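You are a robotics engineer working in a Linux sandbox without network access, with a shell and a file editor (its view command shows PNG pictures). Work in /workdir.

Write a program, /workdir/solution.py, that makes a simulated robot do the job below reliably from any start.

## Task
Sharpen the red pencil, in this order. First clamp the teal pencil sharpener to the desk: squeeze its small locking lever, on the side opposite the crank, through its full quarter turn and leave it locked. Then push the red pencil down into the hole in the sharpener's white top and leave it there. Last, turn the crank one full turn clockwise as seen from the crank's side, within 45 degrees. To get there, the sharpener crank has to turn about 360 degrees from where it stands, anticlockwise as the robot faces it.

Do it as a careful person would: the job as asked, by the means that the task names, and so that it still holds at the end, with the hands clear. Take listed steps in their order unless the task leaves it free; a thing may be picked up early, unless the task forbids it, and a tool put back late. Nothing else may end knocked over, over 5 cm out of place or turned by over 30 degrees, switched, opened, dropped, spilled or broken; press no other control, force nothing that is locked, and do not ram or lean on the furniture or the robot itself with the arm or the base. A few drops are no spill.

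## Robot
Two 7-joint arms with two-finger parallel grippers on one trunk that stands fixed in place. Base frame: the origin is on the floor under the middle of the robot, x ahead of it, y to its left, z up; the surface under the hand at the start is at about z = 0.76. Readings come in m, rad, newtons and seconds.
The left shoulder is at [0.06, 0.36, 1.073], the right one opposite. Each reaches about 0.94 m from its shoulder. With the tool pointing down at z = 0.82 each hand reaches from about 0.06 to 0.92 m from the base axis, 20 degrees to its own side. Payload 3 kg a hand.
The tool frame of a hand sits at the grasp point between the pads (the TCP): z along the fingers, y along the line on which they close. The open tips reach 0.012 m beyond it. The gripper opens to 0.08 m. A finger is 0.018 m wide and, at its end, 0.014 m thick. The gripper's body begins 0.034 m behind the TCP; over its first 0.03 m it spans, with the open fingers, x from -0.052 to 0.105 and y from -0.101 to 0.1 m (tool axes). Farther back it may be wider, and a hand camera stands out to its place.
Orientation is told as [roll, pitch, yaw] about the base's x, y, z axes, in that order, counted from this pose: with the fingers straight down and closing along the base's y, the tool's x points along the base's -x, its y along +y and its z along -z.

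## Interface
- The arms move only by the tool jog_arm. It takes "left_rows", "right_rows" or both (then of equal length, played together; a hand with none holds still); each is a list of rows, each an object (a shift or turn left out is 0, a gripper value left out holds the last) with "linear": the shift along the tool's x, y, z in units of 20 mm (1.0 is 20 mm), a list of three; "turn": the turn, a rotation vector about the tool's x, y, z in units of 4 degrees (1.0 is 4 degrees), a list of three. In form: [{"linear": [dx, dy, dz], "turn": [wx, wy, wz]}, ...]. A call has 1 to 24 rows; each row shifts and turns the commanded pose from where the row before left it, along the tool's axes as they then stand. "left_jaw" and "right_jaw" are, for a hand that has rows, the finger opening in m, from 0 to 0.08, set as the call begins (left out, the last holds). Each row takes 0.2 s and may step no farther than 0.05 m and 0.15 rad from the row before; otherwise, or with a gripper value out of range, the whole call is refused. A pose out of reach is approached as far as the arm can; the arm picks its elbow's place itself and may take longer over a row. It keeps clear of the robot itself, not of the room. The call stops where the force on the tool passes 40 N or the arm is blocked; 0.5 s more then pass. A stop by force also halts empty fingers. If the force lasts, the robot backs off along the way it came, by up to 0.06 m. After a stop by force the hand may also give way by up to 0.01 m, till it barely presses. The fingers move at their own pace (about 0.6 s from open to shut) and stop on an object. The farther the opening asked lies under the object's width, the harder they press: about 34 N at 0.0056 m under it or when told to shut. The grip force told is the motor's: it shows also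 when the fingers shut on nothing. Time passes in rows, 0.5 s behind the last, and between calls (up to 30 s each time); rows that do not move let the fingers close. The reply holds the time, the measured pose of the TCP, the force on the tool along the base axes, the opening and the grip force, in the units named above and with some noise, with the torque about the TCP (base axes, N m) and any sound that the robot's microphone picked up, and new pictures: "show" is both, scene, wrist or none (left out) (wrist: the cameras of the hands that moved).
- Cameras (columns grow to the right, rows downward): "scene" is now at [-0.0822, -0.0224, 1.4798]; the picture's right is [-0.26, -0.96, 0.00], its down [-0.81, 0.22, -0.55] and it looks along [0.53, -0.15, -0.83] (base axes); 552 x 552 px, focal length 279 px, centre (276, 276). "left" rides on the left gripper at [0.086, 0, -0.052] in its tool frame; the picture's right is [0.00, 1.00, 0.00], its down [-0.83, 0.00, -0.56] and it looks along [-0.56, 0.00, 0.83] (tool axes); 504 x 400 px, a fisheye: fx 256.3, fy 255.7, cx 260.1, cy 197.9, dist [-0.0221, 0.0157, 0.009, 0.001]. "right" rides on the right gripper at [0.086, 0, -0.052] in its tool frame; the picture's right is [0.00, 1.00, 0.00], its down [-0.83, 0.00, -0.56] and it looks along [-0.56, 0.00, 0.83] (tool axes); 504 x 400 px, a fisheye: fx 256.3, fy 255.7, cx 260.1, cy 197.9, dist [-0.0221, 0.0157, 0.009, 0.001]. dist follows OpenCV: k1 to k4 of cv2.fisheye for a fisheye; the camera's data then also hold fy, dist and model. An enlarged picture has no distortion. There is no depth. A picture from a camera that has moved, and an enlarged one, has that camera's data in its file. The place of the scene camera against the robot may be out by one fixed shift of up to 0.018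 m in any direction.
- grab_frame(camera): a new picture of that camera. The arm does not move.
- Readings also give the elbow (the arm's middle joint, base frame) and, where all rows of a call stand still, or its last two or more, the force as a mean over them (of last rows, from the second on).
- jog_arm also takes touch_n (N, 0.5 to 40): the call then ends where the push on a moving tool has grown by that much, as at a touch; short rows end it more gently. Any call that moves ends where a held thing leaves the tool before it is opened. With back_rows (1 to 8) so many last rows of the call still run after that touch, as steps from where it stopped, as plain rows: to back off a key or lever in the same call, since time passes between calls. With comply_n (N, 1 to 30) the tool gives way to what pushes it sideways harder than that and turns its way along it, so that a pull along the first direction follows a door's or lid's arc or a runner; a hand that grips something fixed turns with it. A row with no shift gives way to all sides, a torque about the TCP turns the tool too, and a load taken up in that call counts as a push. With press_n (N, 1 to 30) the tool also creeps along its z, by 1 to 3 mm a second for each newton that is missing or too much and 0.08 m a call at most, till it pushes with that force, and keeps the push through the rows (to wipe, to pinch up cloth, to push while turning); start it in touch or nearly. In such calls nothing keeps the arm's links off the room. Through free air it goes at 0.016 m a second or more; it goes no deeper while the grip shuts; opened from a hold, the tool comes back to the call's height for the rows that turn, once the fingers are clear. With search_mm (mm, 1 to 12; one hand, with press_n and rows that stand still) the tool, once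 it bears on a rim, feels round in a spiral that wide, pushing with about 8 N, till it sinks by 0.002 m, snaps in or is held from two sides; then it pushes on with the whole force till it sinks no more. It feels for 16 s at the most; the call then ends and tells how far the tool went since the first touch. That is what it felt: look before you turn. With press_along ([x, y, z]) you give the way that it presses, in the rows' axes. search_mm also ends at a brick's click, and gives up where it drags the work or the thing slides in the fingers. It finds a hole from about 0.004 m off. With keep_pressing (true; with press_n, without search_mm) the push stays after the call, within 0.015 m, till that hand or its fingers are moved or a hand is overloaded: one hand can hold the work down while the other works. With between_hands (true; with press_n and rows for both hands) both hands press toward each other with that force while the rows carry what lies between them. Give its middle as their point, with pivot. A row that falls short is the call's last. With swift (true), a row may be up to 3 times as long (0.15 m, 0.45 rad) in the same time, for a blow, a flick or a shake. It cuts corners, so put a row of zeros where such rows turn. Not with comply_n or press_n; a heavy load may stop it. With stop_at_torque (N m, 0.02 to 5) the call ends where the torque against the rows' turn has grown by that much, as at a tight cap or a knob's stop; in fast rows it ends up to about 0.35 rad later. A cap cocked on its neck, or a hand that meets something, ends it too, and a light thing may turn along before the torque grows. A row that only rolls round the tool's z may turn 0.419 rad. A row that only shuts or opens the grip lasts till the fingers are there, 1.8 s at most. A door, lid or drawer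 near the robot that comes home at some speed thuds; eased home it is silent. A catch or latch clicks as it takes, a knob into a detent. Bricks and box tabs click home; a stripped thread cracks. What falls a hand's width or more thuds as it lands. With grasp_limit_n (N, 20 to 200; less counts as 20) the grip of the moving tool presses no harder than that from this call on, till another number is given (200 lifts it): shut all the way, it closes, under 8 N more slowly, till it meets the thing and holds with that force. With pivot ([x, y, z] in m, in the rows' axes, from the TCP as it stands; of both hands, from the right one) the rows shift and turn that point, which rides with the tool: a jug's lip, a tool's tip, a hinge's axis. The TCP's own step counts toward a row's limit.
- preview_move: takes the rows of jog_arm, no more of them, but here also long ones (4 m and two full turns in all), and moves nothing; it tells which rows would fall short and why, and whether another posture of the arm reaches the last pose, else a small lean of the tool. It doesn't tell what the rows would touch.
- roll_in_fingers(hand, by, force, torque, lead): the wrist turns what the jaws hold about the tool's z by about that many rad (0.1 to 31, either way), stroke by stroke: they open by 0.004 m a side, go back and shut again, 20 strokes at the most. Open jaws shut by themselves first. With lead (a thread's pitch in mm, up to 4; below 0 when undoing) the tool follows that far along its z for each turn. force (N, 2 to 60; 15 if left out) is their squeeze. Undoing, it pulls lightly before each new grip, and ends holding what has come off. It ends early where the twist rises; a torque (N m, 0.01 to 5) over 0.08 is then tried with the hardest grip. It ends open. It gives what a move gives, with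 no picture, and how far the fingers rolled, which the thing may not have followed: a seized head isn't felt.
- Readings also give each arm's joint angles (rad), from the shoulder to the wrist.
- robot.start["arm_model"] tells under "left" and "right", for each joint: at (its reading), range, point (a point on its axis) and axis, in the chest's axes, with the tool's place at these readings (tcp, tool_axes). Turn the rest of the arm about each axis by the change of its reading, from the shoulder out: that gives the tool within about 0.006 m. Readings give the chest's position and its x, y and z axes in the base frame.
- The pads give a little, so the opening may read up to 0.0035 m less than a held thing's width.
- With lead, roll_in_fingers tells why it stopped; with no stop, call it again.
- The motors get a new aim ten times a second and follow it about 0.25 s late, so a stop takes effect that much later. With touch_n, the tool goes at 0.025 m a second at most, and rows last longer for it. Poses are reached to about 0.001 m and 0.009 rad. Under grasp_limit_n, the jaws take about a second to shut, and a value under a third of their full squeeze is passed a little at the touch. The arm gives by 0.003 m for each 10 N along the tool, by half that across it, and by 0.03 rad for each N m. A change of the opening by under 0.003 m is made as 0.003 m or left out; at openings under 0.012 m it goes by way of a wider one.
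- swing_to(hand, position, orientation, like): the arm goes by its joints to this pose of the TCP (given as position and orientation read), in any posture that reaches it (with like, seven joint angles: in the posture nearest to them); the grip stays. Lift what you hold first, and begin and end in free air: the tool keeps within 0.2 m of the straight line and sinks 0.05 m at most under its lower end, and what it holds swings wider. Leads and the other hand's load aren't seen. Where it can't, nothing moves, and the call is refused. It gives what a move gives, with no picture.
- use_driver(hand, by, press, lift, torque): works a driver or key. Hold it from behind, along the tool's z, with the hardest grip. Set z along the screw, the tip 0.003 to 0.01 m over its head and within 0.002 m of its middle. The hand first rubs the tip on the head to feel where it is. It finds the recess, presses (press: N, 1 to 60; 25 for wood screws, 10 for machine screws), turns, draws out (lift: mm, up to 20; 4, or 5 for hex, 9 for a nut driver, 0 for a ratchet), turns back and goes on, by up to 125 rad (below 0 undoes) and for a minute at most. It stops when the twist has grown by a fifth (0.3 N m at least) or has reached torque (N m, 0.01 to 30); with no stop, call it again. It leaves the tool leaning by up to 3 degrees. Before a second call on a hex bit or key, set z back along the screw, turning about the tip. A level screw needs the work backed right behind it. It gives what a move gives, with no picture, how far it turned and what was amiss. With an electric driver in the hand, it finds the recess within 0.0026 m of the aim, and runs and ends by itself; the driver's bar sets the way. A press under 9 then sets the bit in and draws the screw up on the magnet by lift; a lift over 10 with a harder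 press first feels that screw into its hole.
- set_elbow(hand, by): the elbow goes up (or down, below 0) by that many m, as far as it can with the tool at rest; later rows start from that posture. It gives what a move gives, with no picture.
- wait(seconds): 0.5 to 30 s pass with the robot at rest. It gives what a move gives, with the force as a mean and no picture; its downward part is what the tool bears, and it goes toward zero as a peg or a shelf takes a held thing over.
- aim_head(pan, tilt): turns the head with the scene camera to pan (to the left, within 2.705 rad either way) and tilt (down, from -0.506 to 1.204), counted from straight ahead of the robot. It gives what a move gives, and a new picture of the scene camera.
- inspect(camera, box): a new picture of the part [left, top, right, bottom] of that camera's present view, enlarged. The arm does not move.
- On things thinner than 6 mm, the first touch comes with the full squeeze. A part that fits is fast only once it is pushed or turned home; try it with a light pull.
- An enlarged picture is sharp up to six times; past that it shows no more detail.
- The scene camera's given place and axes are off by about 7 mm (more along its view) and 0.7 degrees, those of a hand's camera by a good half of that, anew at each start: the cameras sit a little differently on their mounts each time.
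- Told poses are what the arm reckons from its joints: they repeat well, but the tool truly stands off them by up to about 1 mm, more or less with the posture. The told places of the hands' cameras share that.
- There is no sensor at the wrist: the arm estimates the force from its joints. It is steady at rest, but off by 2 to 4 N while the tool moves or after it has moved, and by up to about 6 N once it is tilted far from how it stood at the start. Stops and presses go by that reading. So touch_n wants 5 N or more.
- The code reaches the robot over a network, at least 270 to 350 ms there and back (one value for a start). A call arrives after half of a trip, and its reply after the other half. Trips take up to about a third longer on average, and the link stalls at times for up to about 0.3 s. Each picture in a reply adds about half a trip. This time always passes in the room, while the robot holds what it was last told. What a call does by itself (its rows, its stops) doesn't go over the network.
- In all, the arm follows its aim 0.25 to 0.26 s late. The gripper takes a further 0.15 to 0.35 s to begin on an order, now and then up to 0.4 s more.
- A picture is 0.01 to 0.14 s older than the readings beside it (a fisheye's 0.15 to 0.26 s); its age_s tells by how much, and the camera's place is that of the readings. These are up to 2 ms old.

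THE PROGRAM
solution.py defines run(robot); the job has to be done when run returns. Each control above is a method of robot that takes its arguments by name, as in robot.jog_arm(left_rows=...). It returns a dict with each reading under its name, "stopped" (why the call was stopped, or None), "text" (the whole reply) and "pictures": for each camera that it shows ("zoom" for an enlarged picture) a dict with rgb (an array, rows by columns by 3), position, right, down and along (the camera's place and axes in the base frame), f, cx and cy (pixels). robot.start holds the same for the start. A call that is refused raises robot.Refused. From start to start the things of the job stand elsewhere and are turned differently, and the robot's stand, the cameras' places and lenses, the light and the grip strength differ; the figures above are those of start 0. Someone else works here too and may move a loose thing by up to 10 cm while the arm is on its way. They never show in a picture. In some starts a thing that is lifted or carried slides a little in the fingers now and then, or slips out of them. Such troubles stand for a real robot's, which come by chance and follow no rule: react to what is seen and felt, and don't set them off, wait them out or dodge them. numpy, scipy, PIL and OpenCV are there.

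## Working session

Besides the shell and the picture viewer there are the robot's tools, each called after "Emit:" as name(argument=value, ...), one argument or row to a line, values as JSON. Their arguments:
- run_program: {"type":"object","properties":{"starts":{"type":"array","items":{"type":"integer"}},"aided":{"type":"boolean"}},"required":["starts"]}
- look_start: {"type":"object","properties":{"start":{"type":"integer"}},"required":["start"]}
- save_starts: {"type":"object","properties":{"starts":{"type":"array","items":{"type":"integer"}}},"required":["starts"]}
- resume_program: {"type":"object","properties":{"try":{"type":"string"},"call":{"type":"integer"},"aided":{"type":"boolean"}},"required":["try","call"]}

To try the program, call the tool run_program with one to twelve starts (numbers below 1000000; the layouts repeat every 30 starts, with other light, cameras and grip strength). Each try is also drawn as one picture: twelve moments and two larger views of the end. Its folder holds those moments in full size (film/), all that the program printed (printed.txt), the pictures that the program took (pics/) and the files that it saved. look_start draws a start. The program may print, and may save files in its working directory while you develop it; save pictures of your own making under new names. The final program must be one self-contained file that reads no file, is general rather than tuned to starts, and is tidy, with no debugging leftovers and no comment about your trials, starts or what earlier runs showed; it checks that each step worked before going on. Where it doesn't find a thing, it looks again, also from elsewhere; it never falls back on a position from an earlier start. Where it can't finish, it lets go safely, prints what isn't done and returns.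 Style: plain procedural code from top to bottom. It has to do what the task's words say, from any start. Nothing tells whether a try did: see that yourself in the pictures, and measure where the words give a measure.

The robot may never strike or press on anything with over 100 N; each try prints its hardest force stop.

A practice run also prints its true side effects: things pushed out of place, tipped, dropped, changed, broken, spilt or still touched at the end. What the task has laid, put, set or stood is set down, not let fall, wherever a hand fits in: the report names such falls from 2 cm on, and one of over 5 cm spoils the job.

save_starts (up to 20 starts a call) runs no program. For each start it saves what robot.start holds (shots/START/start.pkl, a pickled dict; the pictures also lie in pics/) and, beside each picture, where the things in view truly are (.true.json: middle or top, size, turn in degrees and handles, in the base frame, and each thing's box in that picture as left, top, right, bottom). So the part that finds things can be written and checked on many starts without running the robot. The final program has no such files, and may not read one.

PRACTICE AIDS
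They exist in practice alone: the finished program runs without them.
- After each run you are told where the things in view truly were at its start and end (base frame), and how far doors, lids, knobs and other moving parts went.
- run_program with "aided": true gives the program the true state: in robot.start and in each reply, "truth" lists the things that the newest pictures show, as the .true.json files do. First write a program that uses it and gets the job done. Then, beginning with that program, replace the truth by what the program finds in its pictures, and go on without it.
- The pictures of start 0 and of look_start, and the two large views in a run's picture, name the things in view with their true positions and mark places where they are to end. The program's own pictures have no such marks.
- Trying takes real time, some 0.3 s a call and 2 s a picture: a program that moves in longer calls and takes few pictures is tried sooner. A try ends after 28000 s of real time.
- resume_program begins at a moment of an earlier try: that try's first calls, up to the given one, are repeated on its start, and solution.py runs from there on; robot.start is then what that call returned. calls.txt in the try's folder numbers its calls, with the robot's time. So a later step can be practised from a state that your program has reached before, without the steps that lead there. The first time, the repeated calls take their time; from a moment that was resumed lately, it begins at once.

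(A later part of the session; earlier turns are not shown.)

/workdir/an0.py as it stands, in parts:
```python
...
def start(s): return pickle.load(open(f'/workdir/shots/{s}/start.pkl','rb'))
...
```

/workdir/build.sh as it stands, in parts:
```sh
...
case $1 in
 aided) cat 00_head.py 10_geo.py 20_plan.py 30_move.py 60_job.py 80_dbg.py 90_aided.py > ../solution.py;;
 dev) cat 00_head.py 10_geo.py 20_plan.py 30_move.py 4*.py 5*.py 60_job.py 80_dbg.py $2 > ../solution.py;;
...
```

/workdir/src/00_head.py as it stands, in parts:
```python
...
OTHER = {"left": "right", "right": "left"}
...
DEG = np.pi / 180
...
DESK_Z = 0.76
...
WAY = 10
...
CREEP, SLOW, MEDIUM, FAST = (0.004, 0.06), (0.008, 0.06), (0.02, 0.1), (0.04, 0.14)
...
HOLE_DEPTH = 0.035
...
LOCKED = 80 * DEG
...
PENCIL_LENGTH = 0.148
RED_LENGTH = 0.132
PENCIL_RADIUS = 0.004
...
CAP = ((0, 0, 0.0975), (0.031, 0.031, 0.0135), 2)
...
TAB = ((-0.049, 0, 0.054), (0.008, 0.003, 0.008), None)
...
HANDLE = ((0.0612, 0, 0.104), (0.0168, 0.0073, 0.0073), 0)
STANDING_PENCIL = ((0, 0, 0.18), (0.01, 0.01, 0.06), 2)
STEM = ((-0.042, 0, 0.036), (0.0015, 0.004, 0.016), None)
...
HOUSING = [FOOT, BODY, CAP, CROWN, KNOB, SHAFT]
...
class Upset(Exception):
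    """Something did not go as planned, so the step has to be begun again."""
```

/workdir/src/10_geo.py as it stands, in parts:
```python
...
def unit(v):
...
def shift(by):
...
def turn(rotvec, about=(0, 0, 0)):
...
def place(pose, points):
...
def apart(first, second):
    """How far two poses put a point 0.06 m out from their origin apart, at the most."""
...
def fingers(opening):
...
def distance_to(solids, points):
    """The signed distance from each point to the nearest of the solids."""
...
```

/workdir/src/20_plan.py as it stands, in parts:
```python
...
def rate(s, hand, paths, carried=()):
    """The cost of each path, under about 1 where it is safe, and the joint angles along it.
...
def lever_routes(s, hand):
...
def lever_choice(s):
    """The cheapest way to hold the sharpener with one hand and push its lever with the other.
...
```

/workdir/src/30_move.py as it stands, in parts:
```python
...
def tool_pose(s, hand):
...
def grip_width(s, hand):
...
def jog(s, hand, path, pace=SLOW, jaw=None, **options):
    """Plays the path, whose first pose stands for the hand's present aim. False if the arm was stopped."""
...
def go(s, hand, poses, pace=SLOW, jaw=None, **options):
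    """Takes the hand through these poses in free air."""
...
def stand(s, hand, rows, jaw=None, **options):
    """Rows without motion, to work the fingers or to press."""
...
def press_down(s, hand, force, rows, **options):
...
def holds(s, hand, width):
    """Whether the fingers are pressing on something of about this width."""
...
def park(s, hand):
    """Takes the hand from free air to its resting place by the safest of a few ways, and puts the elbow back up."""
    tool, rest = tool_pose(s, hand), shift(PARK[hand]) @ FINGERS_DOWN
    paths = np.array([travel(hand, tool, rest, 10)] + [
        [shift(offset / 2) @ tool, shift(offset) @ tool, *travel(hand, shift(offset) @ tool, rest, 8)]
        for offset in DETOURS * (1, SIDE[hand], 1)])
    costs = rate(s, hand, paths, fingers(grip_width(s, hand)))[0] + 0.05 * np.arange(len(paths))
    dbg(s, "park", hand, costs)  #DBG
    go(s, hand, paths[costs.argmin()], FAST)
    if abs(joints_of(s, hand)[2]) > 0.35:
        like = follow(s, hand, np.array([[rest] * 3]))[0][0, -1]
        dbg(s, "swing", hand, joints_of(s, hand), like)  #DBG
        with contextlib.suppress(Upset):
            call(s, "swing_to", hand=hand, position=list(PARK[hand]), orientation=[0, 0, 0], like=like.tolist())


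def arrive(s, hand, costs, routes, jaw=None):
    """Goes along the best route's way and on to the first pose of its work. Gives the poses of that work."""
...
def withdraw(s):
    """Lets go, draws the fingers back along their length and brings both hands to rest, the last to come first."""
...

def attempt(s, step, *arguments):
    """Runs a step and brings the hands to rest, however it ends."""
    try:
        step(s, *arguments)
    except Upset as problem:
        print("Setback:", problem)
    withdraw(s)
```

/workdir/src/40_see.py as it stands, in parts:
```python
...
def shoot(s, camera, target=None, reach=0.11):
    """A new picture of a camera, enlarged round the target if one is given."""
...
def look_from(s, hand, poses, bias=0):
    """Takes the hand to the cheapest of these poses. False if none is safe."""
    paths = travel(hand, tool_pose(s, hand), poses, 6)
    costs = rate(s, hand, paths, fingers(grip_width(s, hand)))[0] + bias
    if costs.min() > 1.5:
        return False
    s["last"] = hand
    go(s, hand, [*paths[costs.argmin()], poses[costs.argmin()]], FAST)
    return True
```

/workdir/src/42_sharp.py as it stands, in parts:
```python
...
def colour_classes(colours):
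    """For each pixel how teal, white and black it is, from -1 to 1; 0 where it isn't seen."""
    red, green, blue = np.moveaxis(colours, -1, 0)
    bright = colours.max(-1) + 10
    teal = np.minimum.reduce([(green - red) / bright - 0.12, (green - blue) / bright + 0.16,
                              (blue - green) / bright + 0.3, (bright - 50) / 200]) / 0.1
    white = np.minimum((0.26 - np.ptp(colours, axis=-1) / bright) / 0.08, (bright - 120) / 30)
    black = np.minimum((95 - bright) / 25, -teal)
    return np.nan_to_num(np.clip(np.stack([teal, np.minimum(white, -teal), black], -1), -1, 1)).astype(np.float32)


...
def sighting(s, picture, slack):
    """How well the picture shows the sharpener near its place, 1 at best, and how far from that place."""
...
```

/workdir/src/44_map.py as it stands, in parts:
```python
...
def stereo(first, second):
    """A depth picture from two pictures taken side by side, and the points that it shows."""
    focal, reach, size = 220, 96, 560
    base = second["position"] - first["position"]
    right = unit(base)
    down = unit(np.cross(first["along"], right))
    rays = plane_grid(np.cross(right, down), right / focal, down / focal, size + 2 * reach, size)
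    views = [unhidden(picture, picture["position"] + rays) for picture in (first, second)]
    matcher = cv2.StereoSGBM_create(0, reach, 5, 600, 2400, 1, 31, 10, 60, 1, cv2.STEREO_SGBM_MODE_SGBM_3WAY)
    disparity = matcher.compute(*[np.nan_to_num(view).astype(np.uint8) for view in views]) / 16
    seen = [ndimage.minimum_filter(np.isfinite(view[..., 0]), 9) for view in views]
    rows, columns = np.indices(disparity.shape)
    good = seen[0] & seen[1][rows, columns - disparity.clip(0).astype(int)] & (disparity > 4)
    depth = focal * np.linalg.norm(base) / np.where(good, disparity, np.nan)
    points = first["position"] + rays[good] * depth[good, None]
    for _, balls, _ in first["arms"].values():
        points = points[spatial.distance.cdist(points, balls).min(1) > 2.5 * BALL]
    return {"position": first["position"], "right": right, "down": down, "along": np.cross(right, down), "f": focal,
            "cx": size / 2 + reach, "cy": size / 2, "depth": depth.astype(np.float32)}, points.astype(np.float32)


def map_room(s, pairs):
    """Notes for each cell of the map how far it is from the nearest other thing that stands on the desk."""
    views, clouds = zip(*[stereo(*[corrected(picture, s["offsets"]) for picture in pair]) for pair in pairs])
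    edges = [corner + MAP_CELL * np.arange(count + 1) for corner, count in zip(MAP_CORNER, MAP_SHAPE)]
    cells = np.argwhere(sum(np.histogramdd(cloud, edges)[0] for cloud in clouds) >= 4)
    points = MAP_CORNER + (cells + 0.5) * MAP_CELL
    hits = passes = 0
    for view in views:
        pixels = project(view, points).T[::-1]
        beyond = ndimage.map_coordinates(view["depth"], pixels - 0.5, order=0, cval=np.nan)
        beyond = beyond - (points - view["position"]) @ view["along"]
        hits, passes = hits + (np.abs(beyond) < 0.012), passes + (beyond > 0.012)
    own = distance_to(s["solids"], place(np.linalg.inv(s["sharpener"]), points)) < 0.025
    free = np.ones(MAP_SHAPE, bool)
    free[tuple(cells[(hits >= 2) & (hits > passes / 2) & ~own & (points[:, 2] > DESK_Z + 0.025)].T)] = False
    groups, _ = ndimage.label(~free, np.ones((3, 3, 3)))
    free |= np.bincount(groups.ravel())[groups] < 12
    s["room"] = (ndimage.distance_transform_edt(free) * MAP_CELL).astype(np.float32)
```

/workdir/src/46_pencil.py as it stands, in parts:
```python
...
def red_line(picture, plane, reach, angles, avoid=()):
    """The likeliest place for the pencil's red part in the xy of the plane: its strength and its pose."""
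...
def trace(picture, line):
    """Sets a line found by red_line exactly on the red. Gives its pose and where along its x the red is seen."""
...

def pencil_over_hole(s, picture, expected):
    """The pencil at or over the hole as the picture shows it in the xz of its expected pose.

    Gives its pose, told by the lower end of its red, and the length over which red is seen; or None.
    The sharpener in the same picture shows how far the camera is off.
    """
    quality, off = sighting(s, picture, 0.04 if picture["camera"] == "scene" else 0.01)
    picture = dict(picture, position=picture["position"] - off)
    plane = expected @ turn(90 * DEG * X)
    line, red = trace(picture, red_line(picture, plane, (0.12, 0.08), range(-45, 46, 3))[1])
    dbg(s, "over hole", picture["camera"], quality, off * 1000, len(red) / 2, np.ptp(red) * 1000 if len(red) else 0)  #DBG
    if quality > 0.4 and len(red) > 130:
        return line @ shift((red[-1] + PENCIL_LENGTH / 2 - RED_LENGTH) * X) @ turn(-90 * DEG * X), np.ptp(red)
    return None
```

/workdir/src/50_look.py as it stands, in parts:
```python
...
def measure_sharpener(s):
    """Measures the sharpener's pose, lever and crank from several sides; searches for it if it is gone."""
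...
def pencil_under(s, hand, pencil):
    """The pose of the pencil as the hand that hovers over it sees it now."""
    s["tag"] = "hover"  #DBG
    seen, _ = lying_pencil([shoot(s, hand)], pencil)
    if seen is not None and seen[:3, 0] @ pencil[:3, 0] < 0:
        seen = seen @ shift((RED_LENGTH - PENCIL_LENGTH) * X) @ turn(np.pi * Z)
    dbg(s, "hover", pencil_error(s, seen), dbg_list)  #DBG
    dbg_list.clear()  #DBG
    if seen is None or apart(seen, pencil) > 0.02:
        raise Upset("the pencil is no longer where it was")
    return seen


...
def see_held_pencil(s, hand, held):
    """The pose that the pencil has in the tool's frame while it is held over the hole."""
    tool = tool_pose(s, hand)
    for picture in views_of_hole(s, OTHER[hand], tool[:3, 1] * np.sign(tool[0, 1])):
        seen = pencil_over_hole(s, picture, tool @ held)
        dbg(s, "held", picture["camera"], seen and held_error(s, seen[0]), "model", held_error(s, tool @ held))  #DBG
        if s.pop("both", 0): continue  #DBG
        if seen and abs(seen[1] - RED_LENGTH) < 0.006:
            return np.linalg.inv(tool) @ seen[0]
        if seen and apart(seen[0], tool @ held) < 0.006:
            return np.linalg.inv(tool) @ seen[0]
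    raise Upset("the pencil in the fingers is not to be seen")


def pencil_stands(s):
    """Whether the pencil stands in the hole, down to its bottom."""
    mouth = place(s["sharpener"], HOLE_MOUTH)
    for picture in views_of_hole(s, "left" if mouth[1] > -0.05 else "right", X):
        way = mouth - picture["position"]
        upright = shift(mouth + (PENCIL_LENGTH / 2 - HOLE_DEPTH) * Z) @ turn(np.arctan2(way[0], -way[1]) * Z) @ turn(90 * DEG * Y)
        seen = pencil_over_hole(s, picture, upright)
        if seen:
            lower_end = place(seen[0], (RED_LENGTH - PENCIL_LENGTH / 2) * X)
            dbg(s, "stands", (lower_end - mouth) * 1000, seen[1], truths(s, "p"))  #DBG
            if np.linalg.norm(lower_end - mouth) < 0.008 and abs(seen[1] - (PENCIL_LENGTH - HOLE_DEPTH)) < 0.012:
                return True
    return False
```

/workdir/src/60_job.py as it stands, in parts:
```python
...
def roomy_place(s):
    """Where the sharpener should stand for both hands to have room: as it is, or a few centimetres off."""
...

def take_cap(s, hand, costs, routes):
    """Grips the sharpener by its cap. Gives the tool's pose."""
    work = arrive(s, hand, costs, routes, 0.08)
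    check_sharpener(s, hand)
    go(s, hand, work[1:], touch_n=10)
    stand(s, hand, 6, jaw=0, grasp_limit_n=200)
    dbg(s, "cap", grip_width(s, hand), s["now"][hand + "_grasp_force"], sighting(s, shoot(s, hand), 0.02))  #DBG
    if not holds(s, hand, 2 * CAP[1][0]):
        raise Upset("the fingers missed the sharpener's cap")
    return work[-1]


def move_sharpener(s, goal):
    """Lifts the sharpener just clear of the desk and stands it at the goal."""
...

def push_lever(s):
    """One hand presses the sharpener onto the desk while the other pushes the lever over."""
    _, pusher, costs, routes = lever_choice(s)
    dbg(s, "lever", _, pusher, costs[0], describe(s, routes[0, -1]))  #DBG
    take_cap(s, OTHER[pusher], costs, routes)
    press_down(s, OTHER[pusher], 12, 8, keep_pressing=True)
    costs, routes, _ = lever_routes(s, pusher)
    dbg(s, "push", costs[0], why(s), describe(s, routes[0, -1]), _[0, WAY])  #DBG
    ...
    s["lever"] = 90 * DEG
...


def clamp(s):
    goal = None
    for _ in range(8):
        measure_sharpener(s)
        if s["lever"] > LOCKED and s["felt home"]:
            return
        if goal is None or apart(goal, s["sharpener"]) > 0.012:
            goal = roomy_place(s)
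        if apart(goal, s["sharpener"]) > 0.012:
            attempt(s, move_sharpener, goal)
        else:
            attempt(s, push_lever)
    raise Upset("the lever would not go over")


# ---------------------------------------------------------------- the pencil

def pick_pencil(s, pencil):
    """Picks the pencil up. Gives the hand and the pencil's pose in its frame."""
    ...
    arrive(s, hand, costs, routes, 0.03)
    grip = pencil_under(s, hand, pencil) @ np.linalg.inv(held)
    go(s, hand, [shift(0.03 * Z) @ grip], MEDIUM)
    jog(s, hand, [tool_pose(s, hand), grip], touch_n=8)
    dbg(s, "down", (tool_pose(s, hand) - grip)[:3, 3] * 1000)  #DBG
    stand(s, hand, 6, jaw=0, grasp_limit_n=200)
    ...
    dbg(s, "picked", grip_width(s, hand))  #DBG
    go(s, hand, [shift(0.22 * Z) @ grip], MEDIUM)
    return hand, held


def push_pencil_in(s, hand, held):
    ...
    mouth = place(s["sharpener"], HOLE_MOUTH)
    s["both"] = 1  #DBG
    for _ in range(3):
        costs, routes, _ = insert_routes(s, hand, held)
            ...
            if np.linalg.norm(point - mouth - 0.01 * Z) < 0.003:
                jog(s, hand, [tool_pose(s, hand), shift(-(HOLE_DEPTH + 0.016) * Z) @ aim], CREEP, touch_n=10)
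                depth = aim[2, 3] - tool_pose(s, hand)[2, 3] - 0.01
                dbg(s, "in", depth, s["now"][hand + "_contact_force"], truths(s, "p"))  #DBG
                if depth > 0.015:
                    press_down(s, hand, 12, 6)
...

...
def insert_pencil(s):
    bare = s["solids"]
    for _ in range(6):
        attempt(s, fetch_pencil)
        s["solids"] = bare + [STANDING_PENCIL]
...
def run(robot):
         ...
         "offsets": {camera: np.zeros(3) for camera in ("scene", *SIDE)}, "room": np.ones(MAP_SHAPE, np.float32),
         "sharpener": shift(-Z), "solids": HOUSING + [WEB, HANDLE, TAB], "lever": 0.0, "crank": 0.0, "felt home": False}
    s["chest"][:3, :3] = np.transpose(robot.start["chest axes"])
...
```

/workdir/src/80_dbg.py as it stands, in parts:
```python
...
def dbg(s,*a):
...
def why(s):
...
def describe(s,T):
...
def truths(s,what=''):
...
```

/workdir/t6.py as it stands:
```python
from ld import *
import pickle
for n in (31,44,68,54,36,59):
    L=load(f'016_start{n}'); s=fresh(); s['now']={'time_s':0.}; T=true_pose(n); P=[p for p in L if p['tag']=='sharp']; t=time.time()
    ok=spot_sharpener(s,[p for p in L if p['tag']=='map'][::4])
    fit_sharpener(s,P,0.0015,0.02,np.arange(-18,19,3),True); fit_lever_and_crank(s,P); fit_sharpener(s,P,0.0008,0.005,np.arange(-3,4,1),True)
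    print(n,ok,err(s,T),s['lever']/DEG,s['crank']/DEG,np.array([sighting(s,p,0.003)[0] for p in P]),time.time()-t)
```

View /workdir/v/a.png

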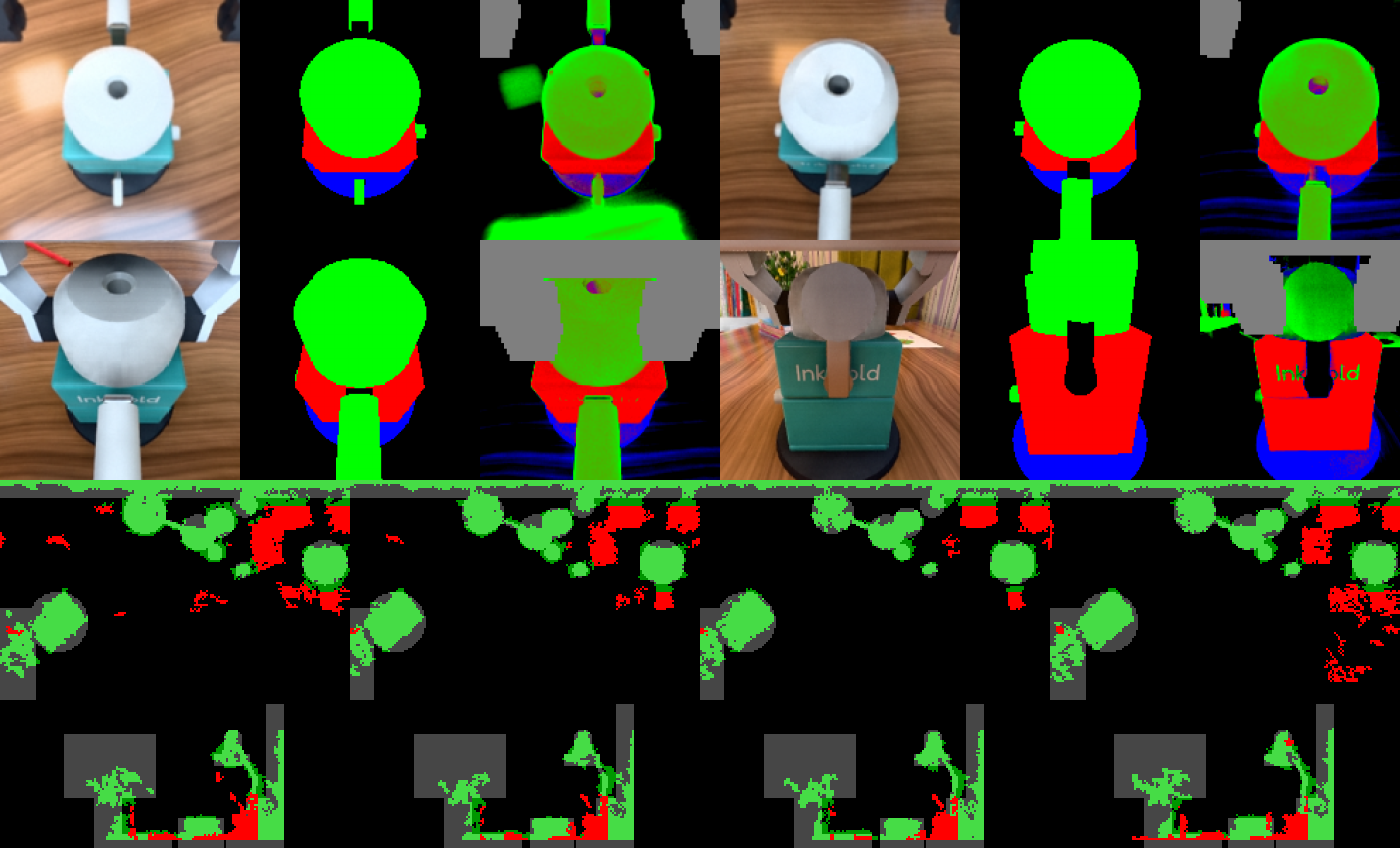

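```bash
cd /workdir && cat > ed.py <<'E'
def sub(f,a,b):
    f='/workdir/src/'+f; t=open(f).read(); assert t.count(a)==1,(f,a,t.count(a)); open(f,'w').write(t.replace(a,b))
def redef(f,name,new):
    import re
    f='/workdir/src/'+f; t=open(f).read(); a=t.index('def '+name+'('); m=re.search(r'\n\n\n(?=\S)',t[a:]); b=a+m.start() if m else len(t.rstrip())
    open(f,'w').write(t[:a]+new.strip('\n')+t[b:])
E
python - <<'E'
from ed import *
sub('42_sharp.py','black = np.minimum((95 - bright) / 25, -teal)','black = np.minimum((95 - bright) / 25, -teal)')
sub('42_sharp.py','np.minimum(white, -teal), black]','np.minimum(white, 0.6 - teal), black]')
sub('44_map.py','''    depth = focal''','''    over_desk = disparity - focal * np.linalg.norm(base) * rays[..., 2] / (DESK_Z - first["position"][2])
    disparity -= np.median(np.append(over_desk[good & (np.abs(over_desk) < 1.5)], 0))
    depth = focal''')
sub('44_map.py','''distance_to(s["solids"], place(np.linalg.inv(s["sharpener"]), points)) < 0.025''','''distance_to(HOUSING + [TAB, CRANK_SWEEP, STANDING_PENCIL], place(np.linalg.inv(s["sharpener"]), points)) < 0.025''')
sub('00_head.py','STANDING_PENCIL =','CRANK_SWEEP = ((0.06, 0, 0.068), (0.018, 0.044, 0.044), 0)\nSTANDING_PENCIL =')
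sub('40_see.py','poses[costs.argmin()]], FAST)','poses[costs.argmin()]], FAST, 0.08)')
sub('40_see.py','rate(s, hand, paths, fingers(grip_width(s, hand)))','rate(s, hand, paths, fingers(0.08))')
redef('30_move.py','attempt','''
def attempt(s, step, *arguments):
    """Runs a step and brings the hands to rest, however it ends. Gives what the step gives, None after a setback."""
    try:
        result = step(s, *arguments)
    except Upset as problem:
        print("Setback:", problem)
        result = None
    withdraw(s)
    return result
''')
redef('46_pencil.py','pencil_over_hole','''
def pencil_over_hole(s, picture, expected):
    """The pencil at or over the hole as the picture shows it in the xz of its expected pose.

    Gives its pose, told by the lower end of its red, and the length over which red is seen; or None.
    The sharpener in the same picture shows how far the camera is off.
    """
    quality, off = sighting(s, picture, 0.04 if picture["camera"] == "scene" else 0.01)
    picture = dict(picture, position=picture["position"] - off)
    plane = expected @ turn(90 * DEG * X)
    line, red = trace(picture, red_line(picture, plane, (0.12, 0.08), range(-45, 46, 3))[1])
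    dbg(s, "over hole", picture["camera"], quality, off * 1000, len(red) / 2, np.ptp(red) * 1000 if len(red) else 0)  #DBG
    if quality < 0.4 or len(red) < 130:
        return None
    lower_end = red[-1] - PENCIL_RADIUS * np.tan(np.arcsin(unit(line[:3, 3] - picture["position"]) @ line[:3, 0]))
    return line @ shift((lower_end + PENCIL_LENGTH / 2 - RED_LENGTH) * X) @ turn(-90 * DEG * X), lower_end - red[0]
''')
redef('50_look.py','check_sharpener','''
def doubt(s, name, pose):
    """Breaks the step off to look for a thing anew, unless that was just done and it was found at this same pose."""
    if apart(s["doubted"], pose) > 0.005:
        s["doubted"] = pose
        raise Upset(f"the {name} is no longer where it was")


def check_sharpener(s, hand):
    """Makes sure, with the camera of a hand that is near it, that the sharpener has not been moved."""
    s["tag"] = "stay"  #DBG
    quality, off = sighting(s, shoot(s, hand), 0.03)
    dbg(s, "stayed", quality, off * 1000)  #DBG
    if quality < 0.25 or np.linalg.norm(off) > 0.008:
        doubt(s, "sharpener", s["sharpener"])
''')
sub('50_look.py','''    if seen is None or apart(seen, pencil) > 0.02:
        raise Upset("the pencil is no longer where it was")
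    return seen''','''    if seen is not None and apart(seen, pencil) < 0.02:
        return seen
    doubt(s, "pencil", pencil)
    return pencil''')
sub('50_look.py','''        if s.pop("both", 0): continue  #DBG
        if seen and abs(seen[1] - RED_LENGTH) < 0.006:
            return np.linalg.inv(tool) @ seen[0]
        if seen and apart(seen[0], tool @ held) < 0.006:
''','''        if seen and (abs(seen[1] - RED_LENGTH) < 0.008 or apart(seen[0], tool @ held) < 0.008):
''')
sub('50_look.py','< 0.008 and abs(seen[1] - (PENCIL_LENGTH - HOLE_DEPTH)) < 0.012','< 0.008 and abs(seen[1] - (PENCIL_LENGTH - HOLE_DEPTH)) < 0.014')
redef('60_job.py','take_cap','''
def take_cap(s, hand, costs, routes):
    """Grips the sharpener by its cap, looking at it on the way. Gives the tool's pose."""
    work = arrive(s, hand, costs, routes, 0.08)
    for pose in work[1:]:
        check_sharpener(s, hand)
        go(s, hand, [pose], touch_n=10)
    stand(s, hand, 6, jaw=0, grasp_limit_n=200)
    dbg(s, "cap", grip_width(s, hand), s["now"][hand + "_grasp_force"])  #DBG
    if not holds(s, hand, 2 * CAP[1][0]):
        raise Upset("the fingers missed the sharpener's cap")
    return work[-1]
''')
redef('60_job.py','push_lever','''
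def press_lever_home(s, hand, end, unloaded):
    """Presses on in small steps from the end of the lever's arc. True if the lever's stop is felt at that height."""
    for _ in range(16):
        force = s["now"][hand + "_contact_force"][2] - unloaded
        short = tool_pose(s, hand)[2, 3] - end[2, 3] + PAD_GIVE * force
        dbg(s, "press", force, short * 1000)  #DBG
        if force > (16 if short < 0.001 else 28) or short < -0.007 or not jog(s, hand, [end, shift(-0.0012 * Z) @ end]):
            break
    return force > 16 and -0.007 < short < 0.0025


def push_lever(s):
    """One hand presses the sharpener onto the desk while the other pushes the lever over. True if it felt home."""
    _, pusher, costs, routes = lever_choice(s)
    dbg(s, "lever", _, pusher, costs[0], describe(s, routes[0, -1]))  #DBG
    take_cap(s, OTHER[pusher], costs, routes)
    press_down(s, OTHER[pusher], 12, 8, keep_pressing=True)
    costs, routes, _ = lever_routes(s, pusher)
    dbg(s, "push", costs[0], why(s), describe(s, routes[0, -1]), _[0, WAY])  #DBG
    work = arrive(s, pusher, costs, routes, 0)
    go(s, pusher, work[1:2], touch_n=10)
    unloaded = s["now"][pusher + "_contact_force"][2]
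    if not jog(s, pusher, work[1:], CREEP):
        raise Upset("the lever's push was stopped")
    dbg(s, "pushed", unloaded, s["now"][pusher + "_contact_force"], (tool_pose(s, pusher) - work[-1])[:3, 3] * 1000, truths(s))  #DBG
    home = press_lever_home(s, pusher, work[-1], unloaded)
    dbg(s, "pressed", home, s["now"][pusher + "_contact_force"], (tool_pose(s, pusher) - work[-1])[:3, 3] * 1000, truths(s))  #DBG
    s["lever"] = 90 * DEG
    go(s, pusher, [shift(0.02 * Z) @ tool_pose(s, pusher)])
    return home
''')
redef('60_job.py','clamp','''
def clamp(s):
    """Locks the lever. It counts as locked on two signs, by feel or by sight, after it has been pushed."""
    goal, signs = None, 0
    measure_sharpener(s)
    for _ in range(8):
        if s["lever"] > 25 * DEG:
            goal = s["sharpener"]
        elif goal is None or apart(goal, s["sharpener"]) > 0.012:
            goal = roomy_place(s)
        felt = attempt(s, push_lever) if apart(goal, s["sharpener"]) <= 0.012 else attempt(s, move_sharpener, goal)
        measure_sharpener(s)
        if felt is not None:
            signs += int(felt) + int(s["lever"] > LOCKED)
        if signs >= 2:
            return
    raise Upset("the lever would not go over")
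''')
sub('00_head.py','BALL =','PAD_GIVE = 0.0001\nBALL =')
sub('60_job.py','''    grip = pencil_under(s, hand, pencil) @ np.linalg.inv(held)
    go(s, hand, [shift(0.03 * Z) @ grip], MEDIUM)
''','''    grip = pencil_under(s, hand, pencil) @ np.linalg.inv(held)
    go(s, hand, [shift(0.035 * Z) @ grip], MEDIUM)
    grip = pencil_under(s, hand, pencil) @ np.linalg.inv(held)
''')
sub('60_job.py','shift(0.22 * Z) @ grip','shift(0.13 * Z) @ grip')
sub('60_job.py','''    s["both"] = 1  #DBG\n''','')
sub('60_job.py','shift(-(HOLE_DEPTH + 0.016) * Z)','shift(-(HOLE_DEPTH + 0.02) * Z)')
sub('60_job.py','depth > 0.015:','depth > 0.025:')
sub('60_job.py','''    for _ in range(6):
        attempt(s, fetch_pencil)''','''    for _ in range(15):
        attempt(s, fetch_pencil)''')
sub('60_job.py',', "felt home": False}',', "doubted": shift(-Z)}')
E
python t9.py; python t6.py | grep -v spot; ./build.sh dev
```

```text
14 [(array([101., 182., 195.], dtype=float32), np.float32(0.76), 1389), (array([217., 227., 229.], dtype=float32), np.float32(0.75), 6075), (array([60., 73., 85.], dtype=float32), np.float32(-0.03), 848)]
29 [(array([ 69., 146., 156.], dtype=float32), np.float32(0.82), 1217), (array([202., 218., 229.], dtype=float32), np.float32(0.92), 6600), (array([26., 48., 59.], dtype=float32), np.float32(0.3), 587)]
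29 [(array([ 51., 140., 149.], dtype=float32), np.float32(0.9), 1986), (array([172., 188., 199.], dtype=float32), np.float32(0.68), 8371), (array([29., 48., 58.], dtype=float32), np.float32(0.37), 520)]
4 [(array([51., 91., 80.], dtype=float32), np.float32(0.63), 6677), (array([126., 105.,  86.], dtype=float32), np.float32(0.06), 4871), (array([45., 34., 31.], dtype=float32), np.float32(0.63), 1939)]
29 4.2s phantoms 4 [ 0.7  -0.39  0.79] [ 0.7  -0.34  0.79]
2 3.8s phantoms 0  
4 3.7s phantoms 0  
14 3.7s phantoms 0  
31 True [-0.51  0.27  0.49] -1.023036241531372 0.45808196067810064 [0.78 0.83 0.87 0.87 0.87 0.83] 4.957879543304443
44 True [-0.03  0.09  0.35] -2.043132781982422 0.752314567565918 [0.7  0.76 0.81 0.83 0.8  0.77] 5.296823263168335
68 True [ 0.13 -0.24 -0.34] -0.9314751625061032 1.3005294799804688 [0.81 0.8  0.72 0.71 0.67 0.65] 6.097071409225464
54 True [ 1.12 -0.07  0.25] 1.4150309562683105 -0.5592370033264158 [0.74 0.74 0.77 0.8  0.77 0.75] 5.334746837615967
36 True [ 0.16  0.32 -0.63] 0.6230306625366211 0.8385829925537109 [0.78 0.81 0.81 0.75 0.76 0.81] 5.182085752487183
59 True [0.09 0.57 0.31] 0.4313194751739502 -2.6597964763641357 [0.75 0.76 0.77 0.78 0.82 0.84] 5.360893487930298
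1341 ../solution.py
```

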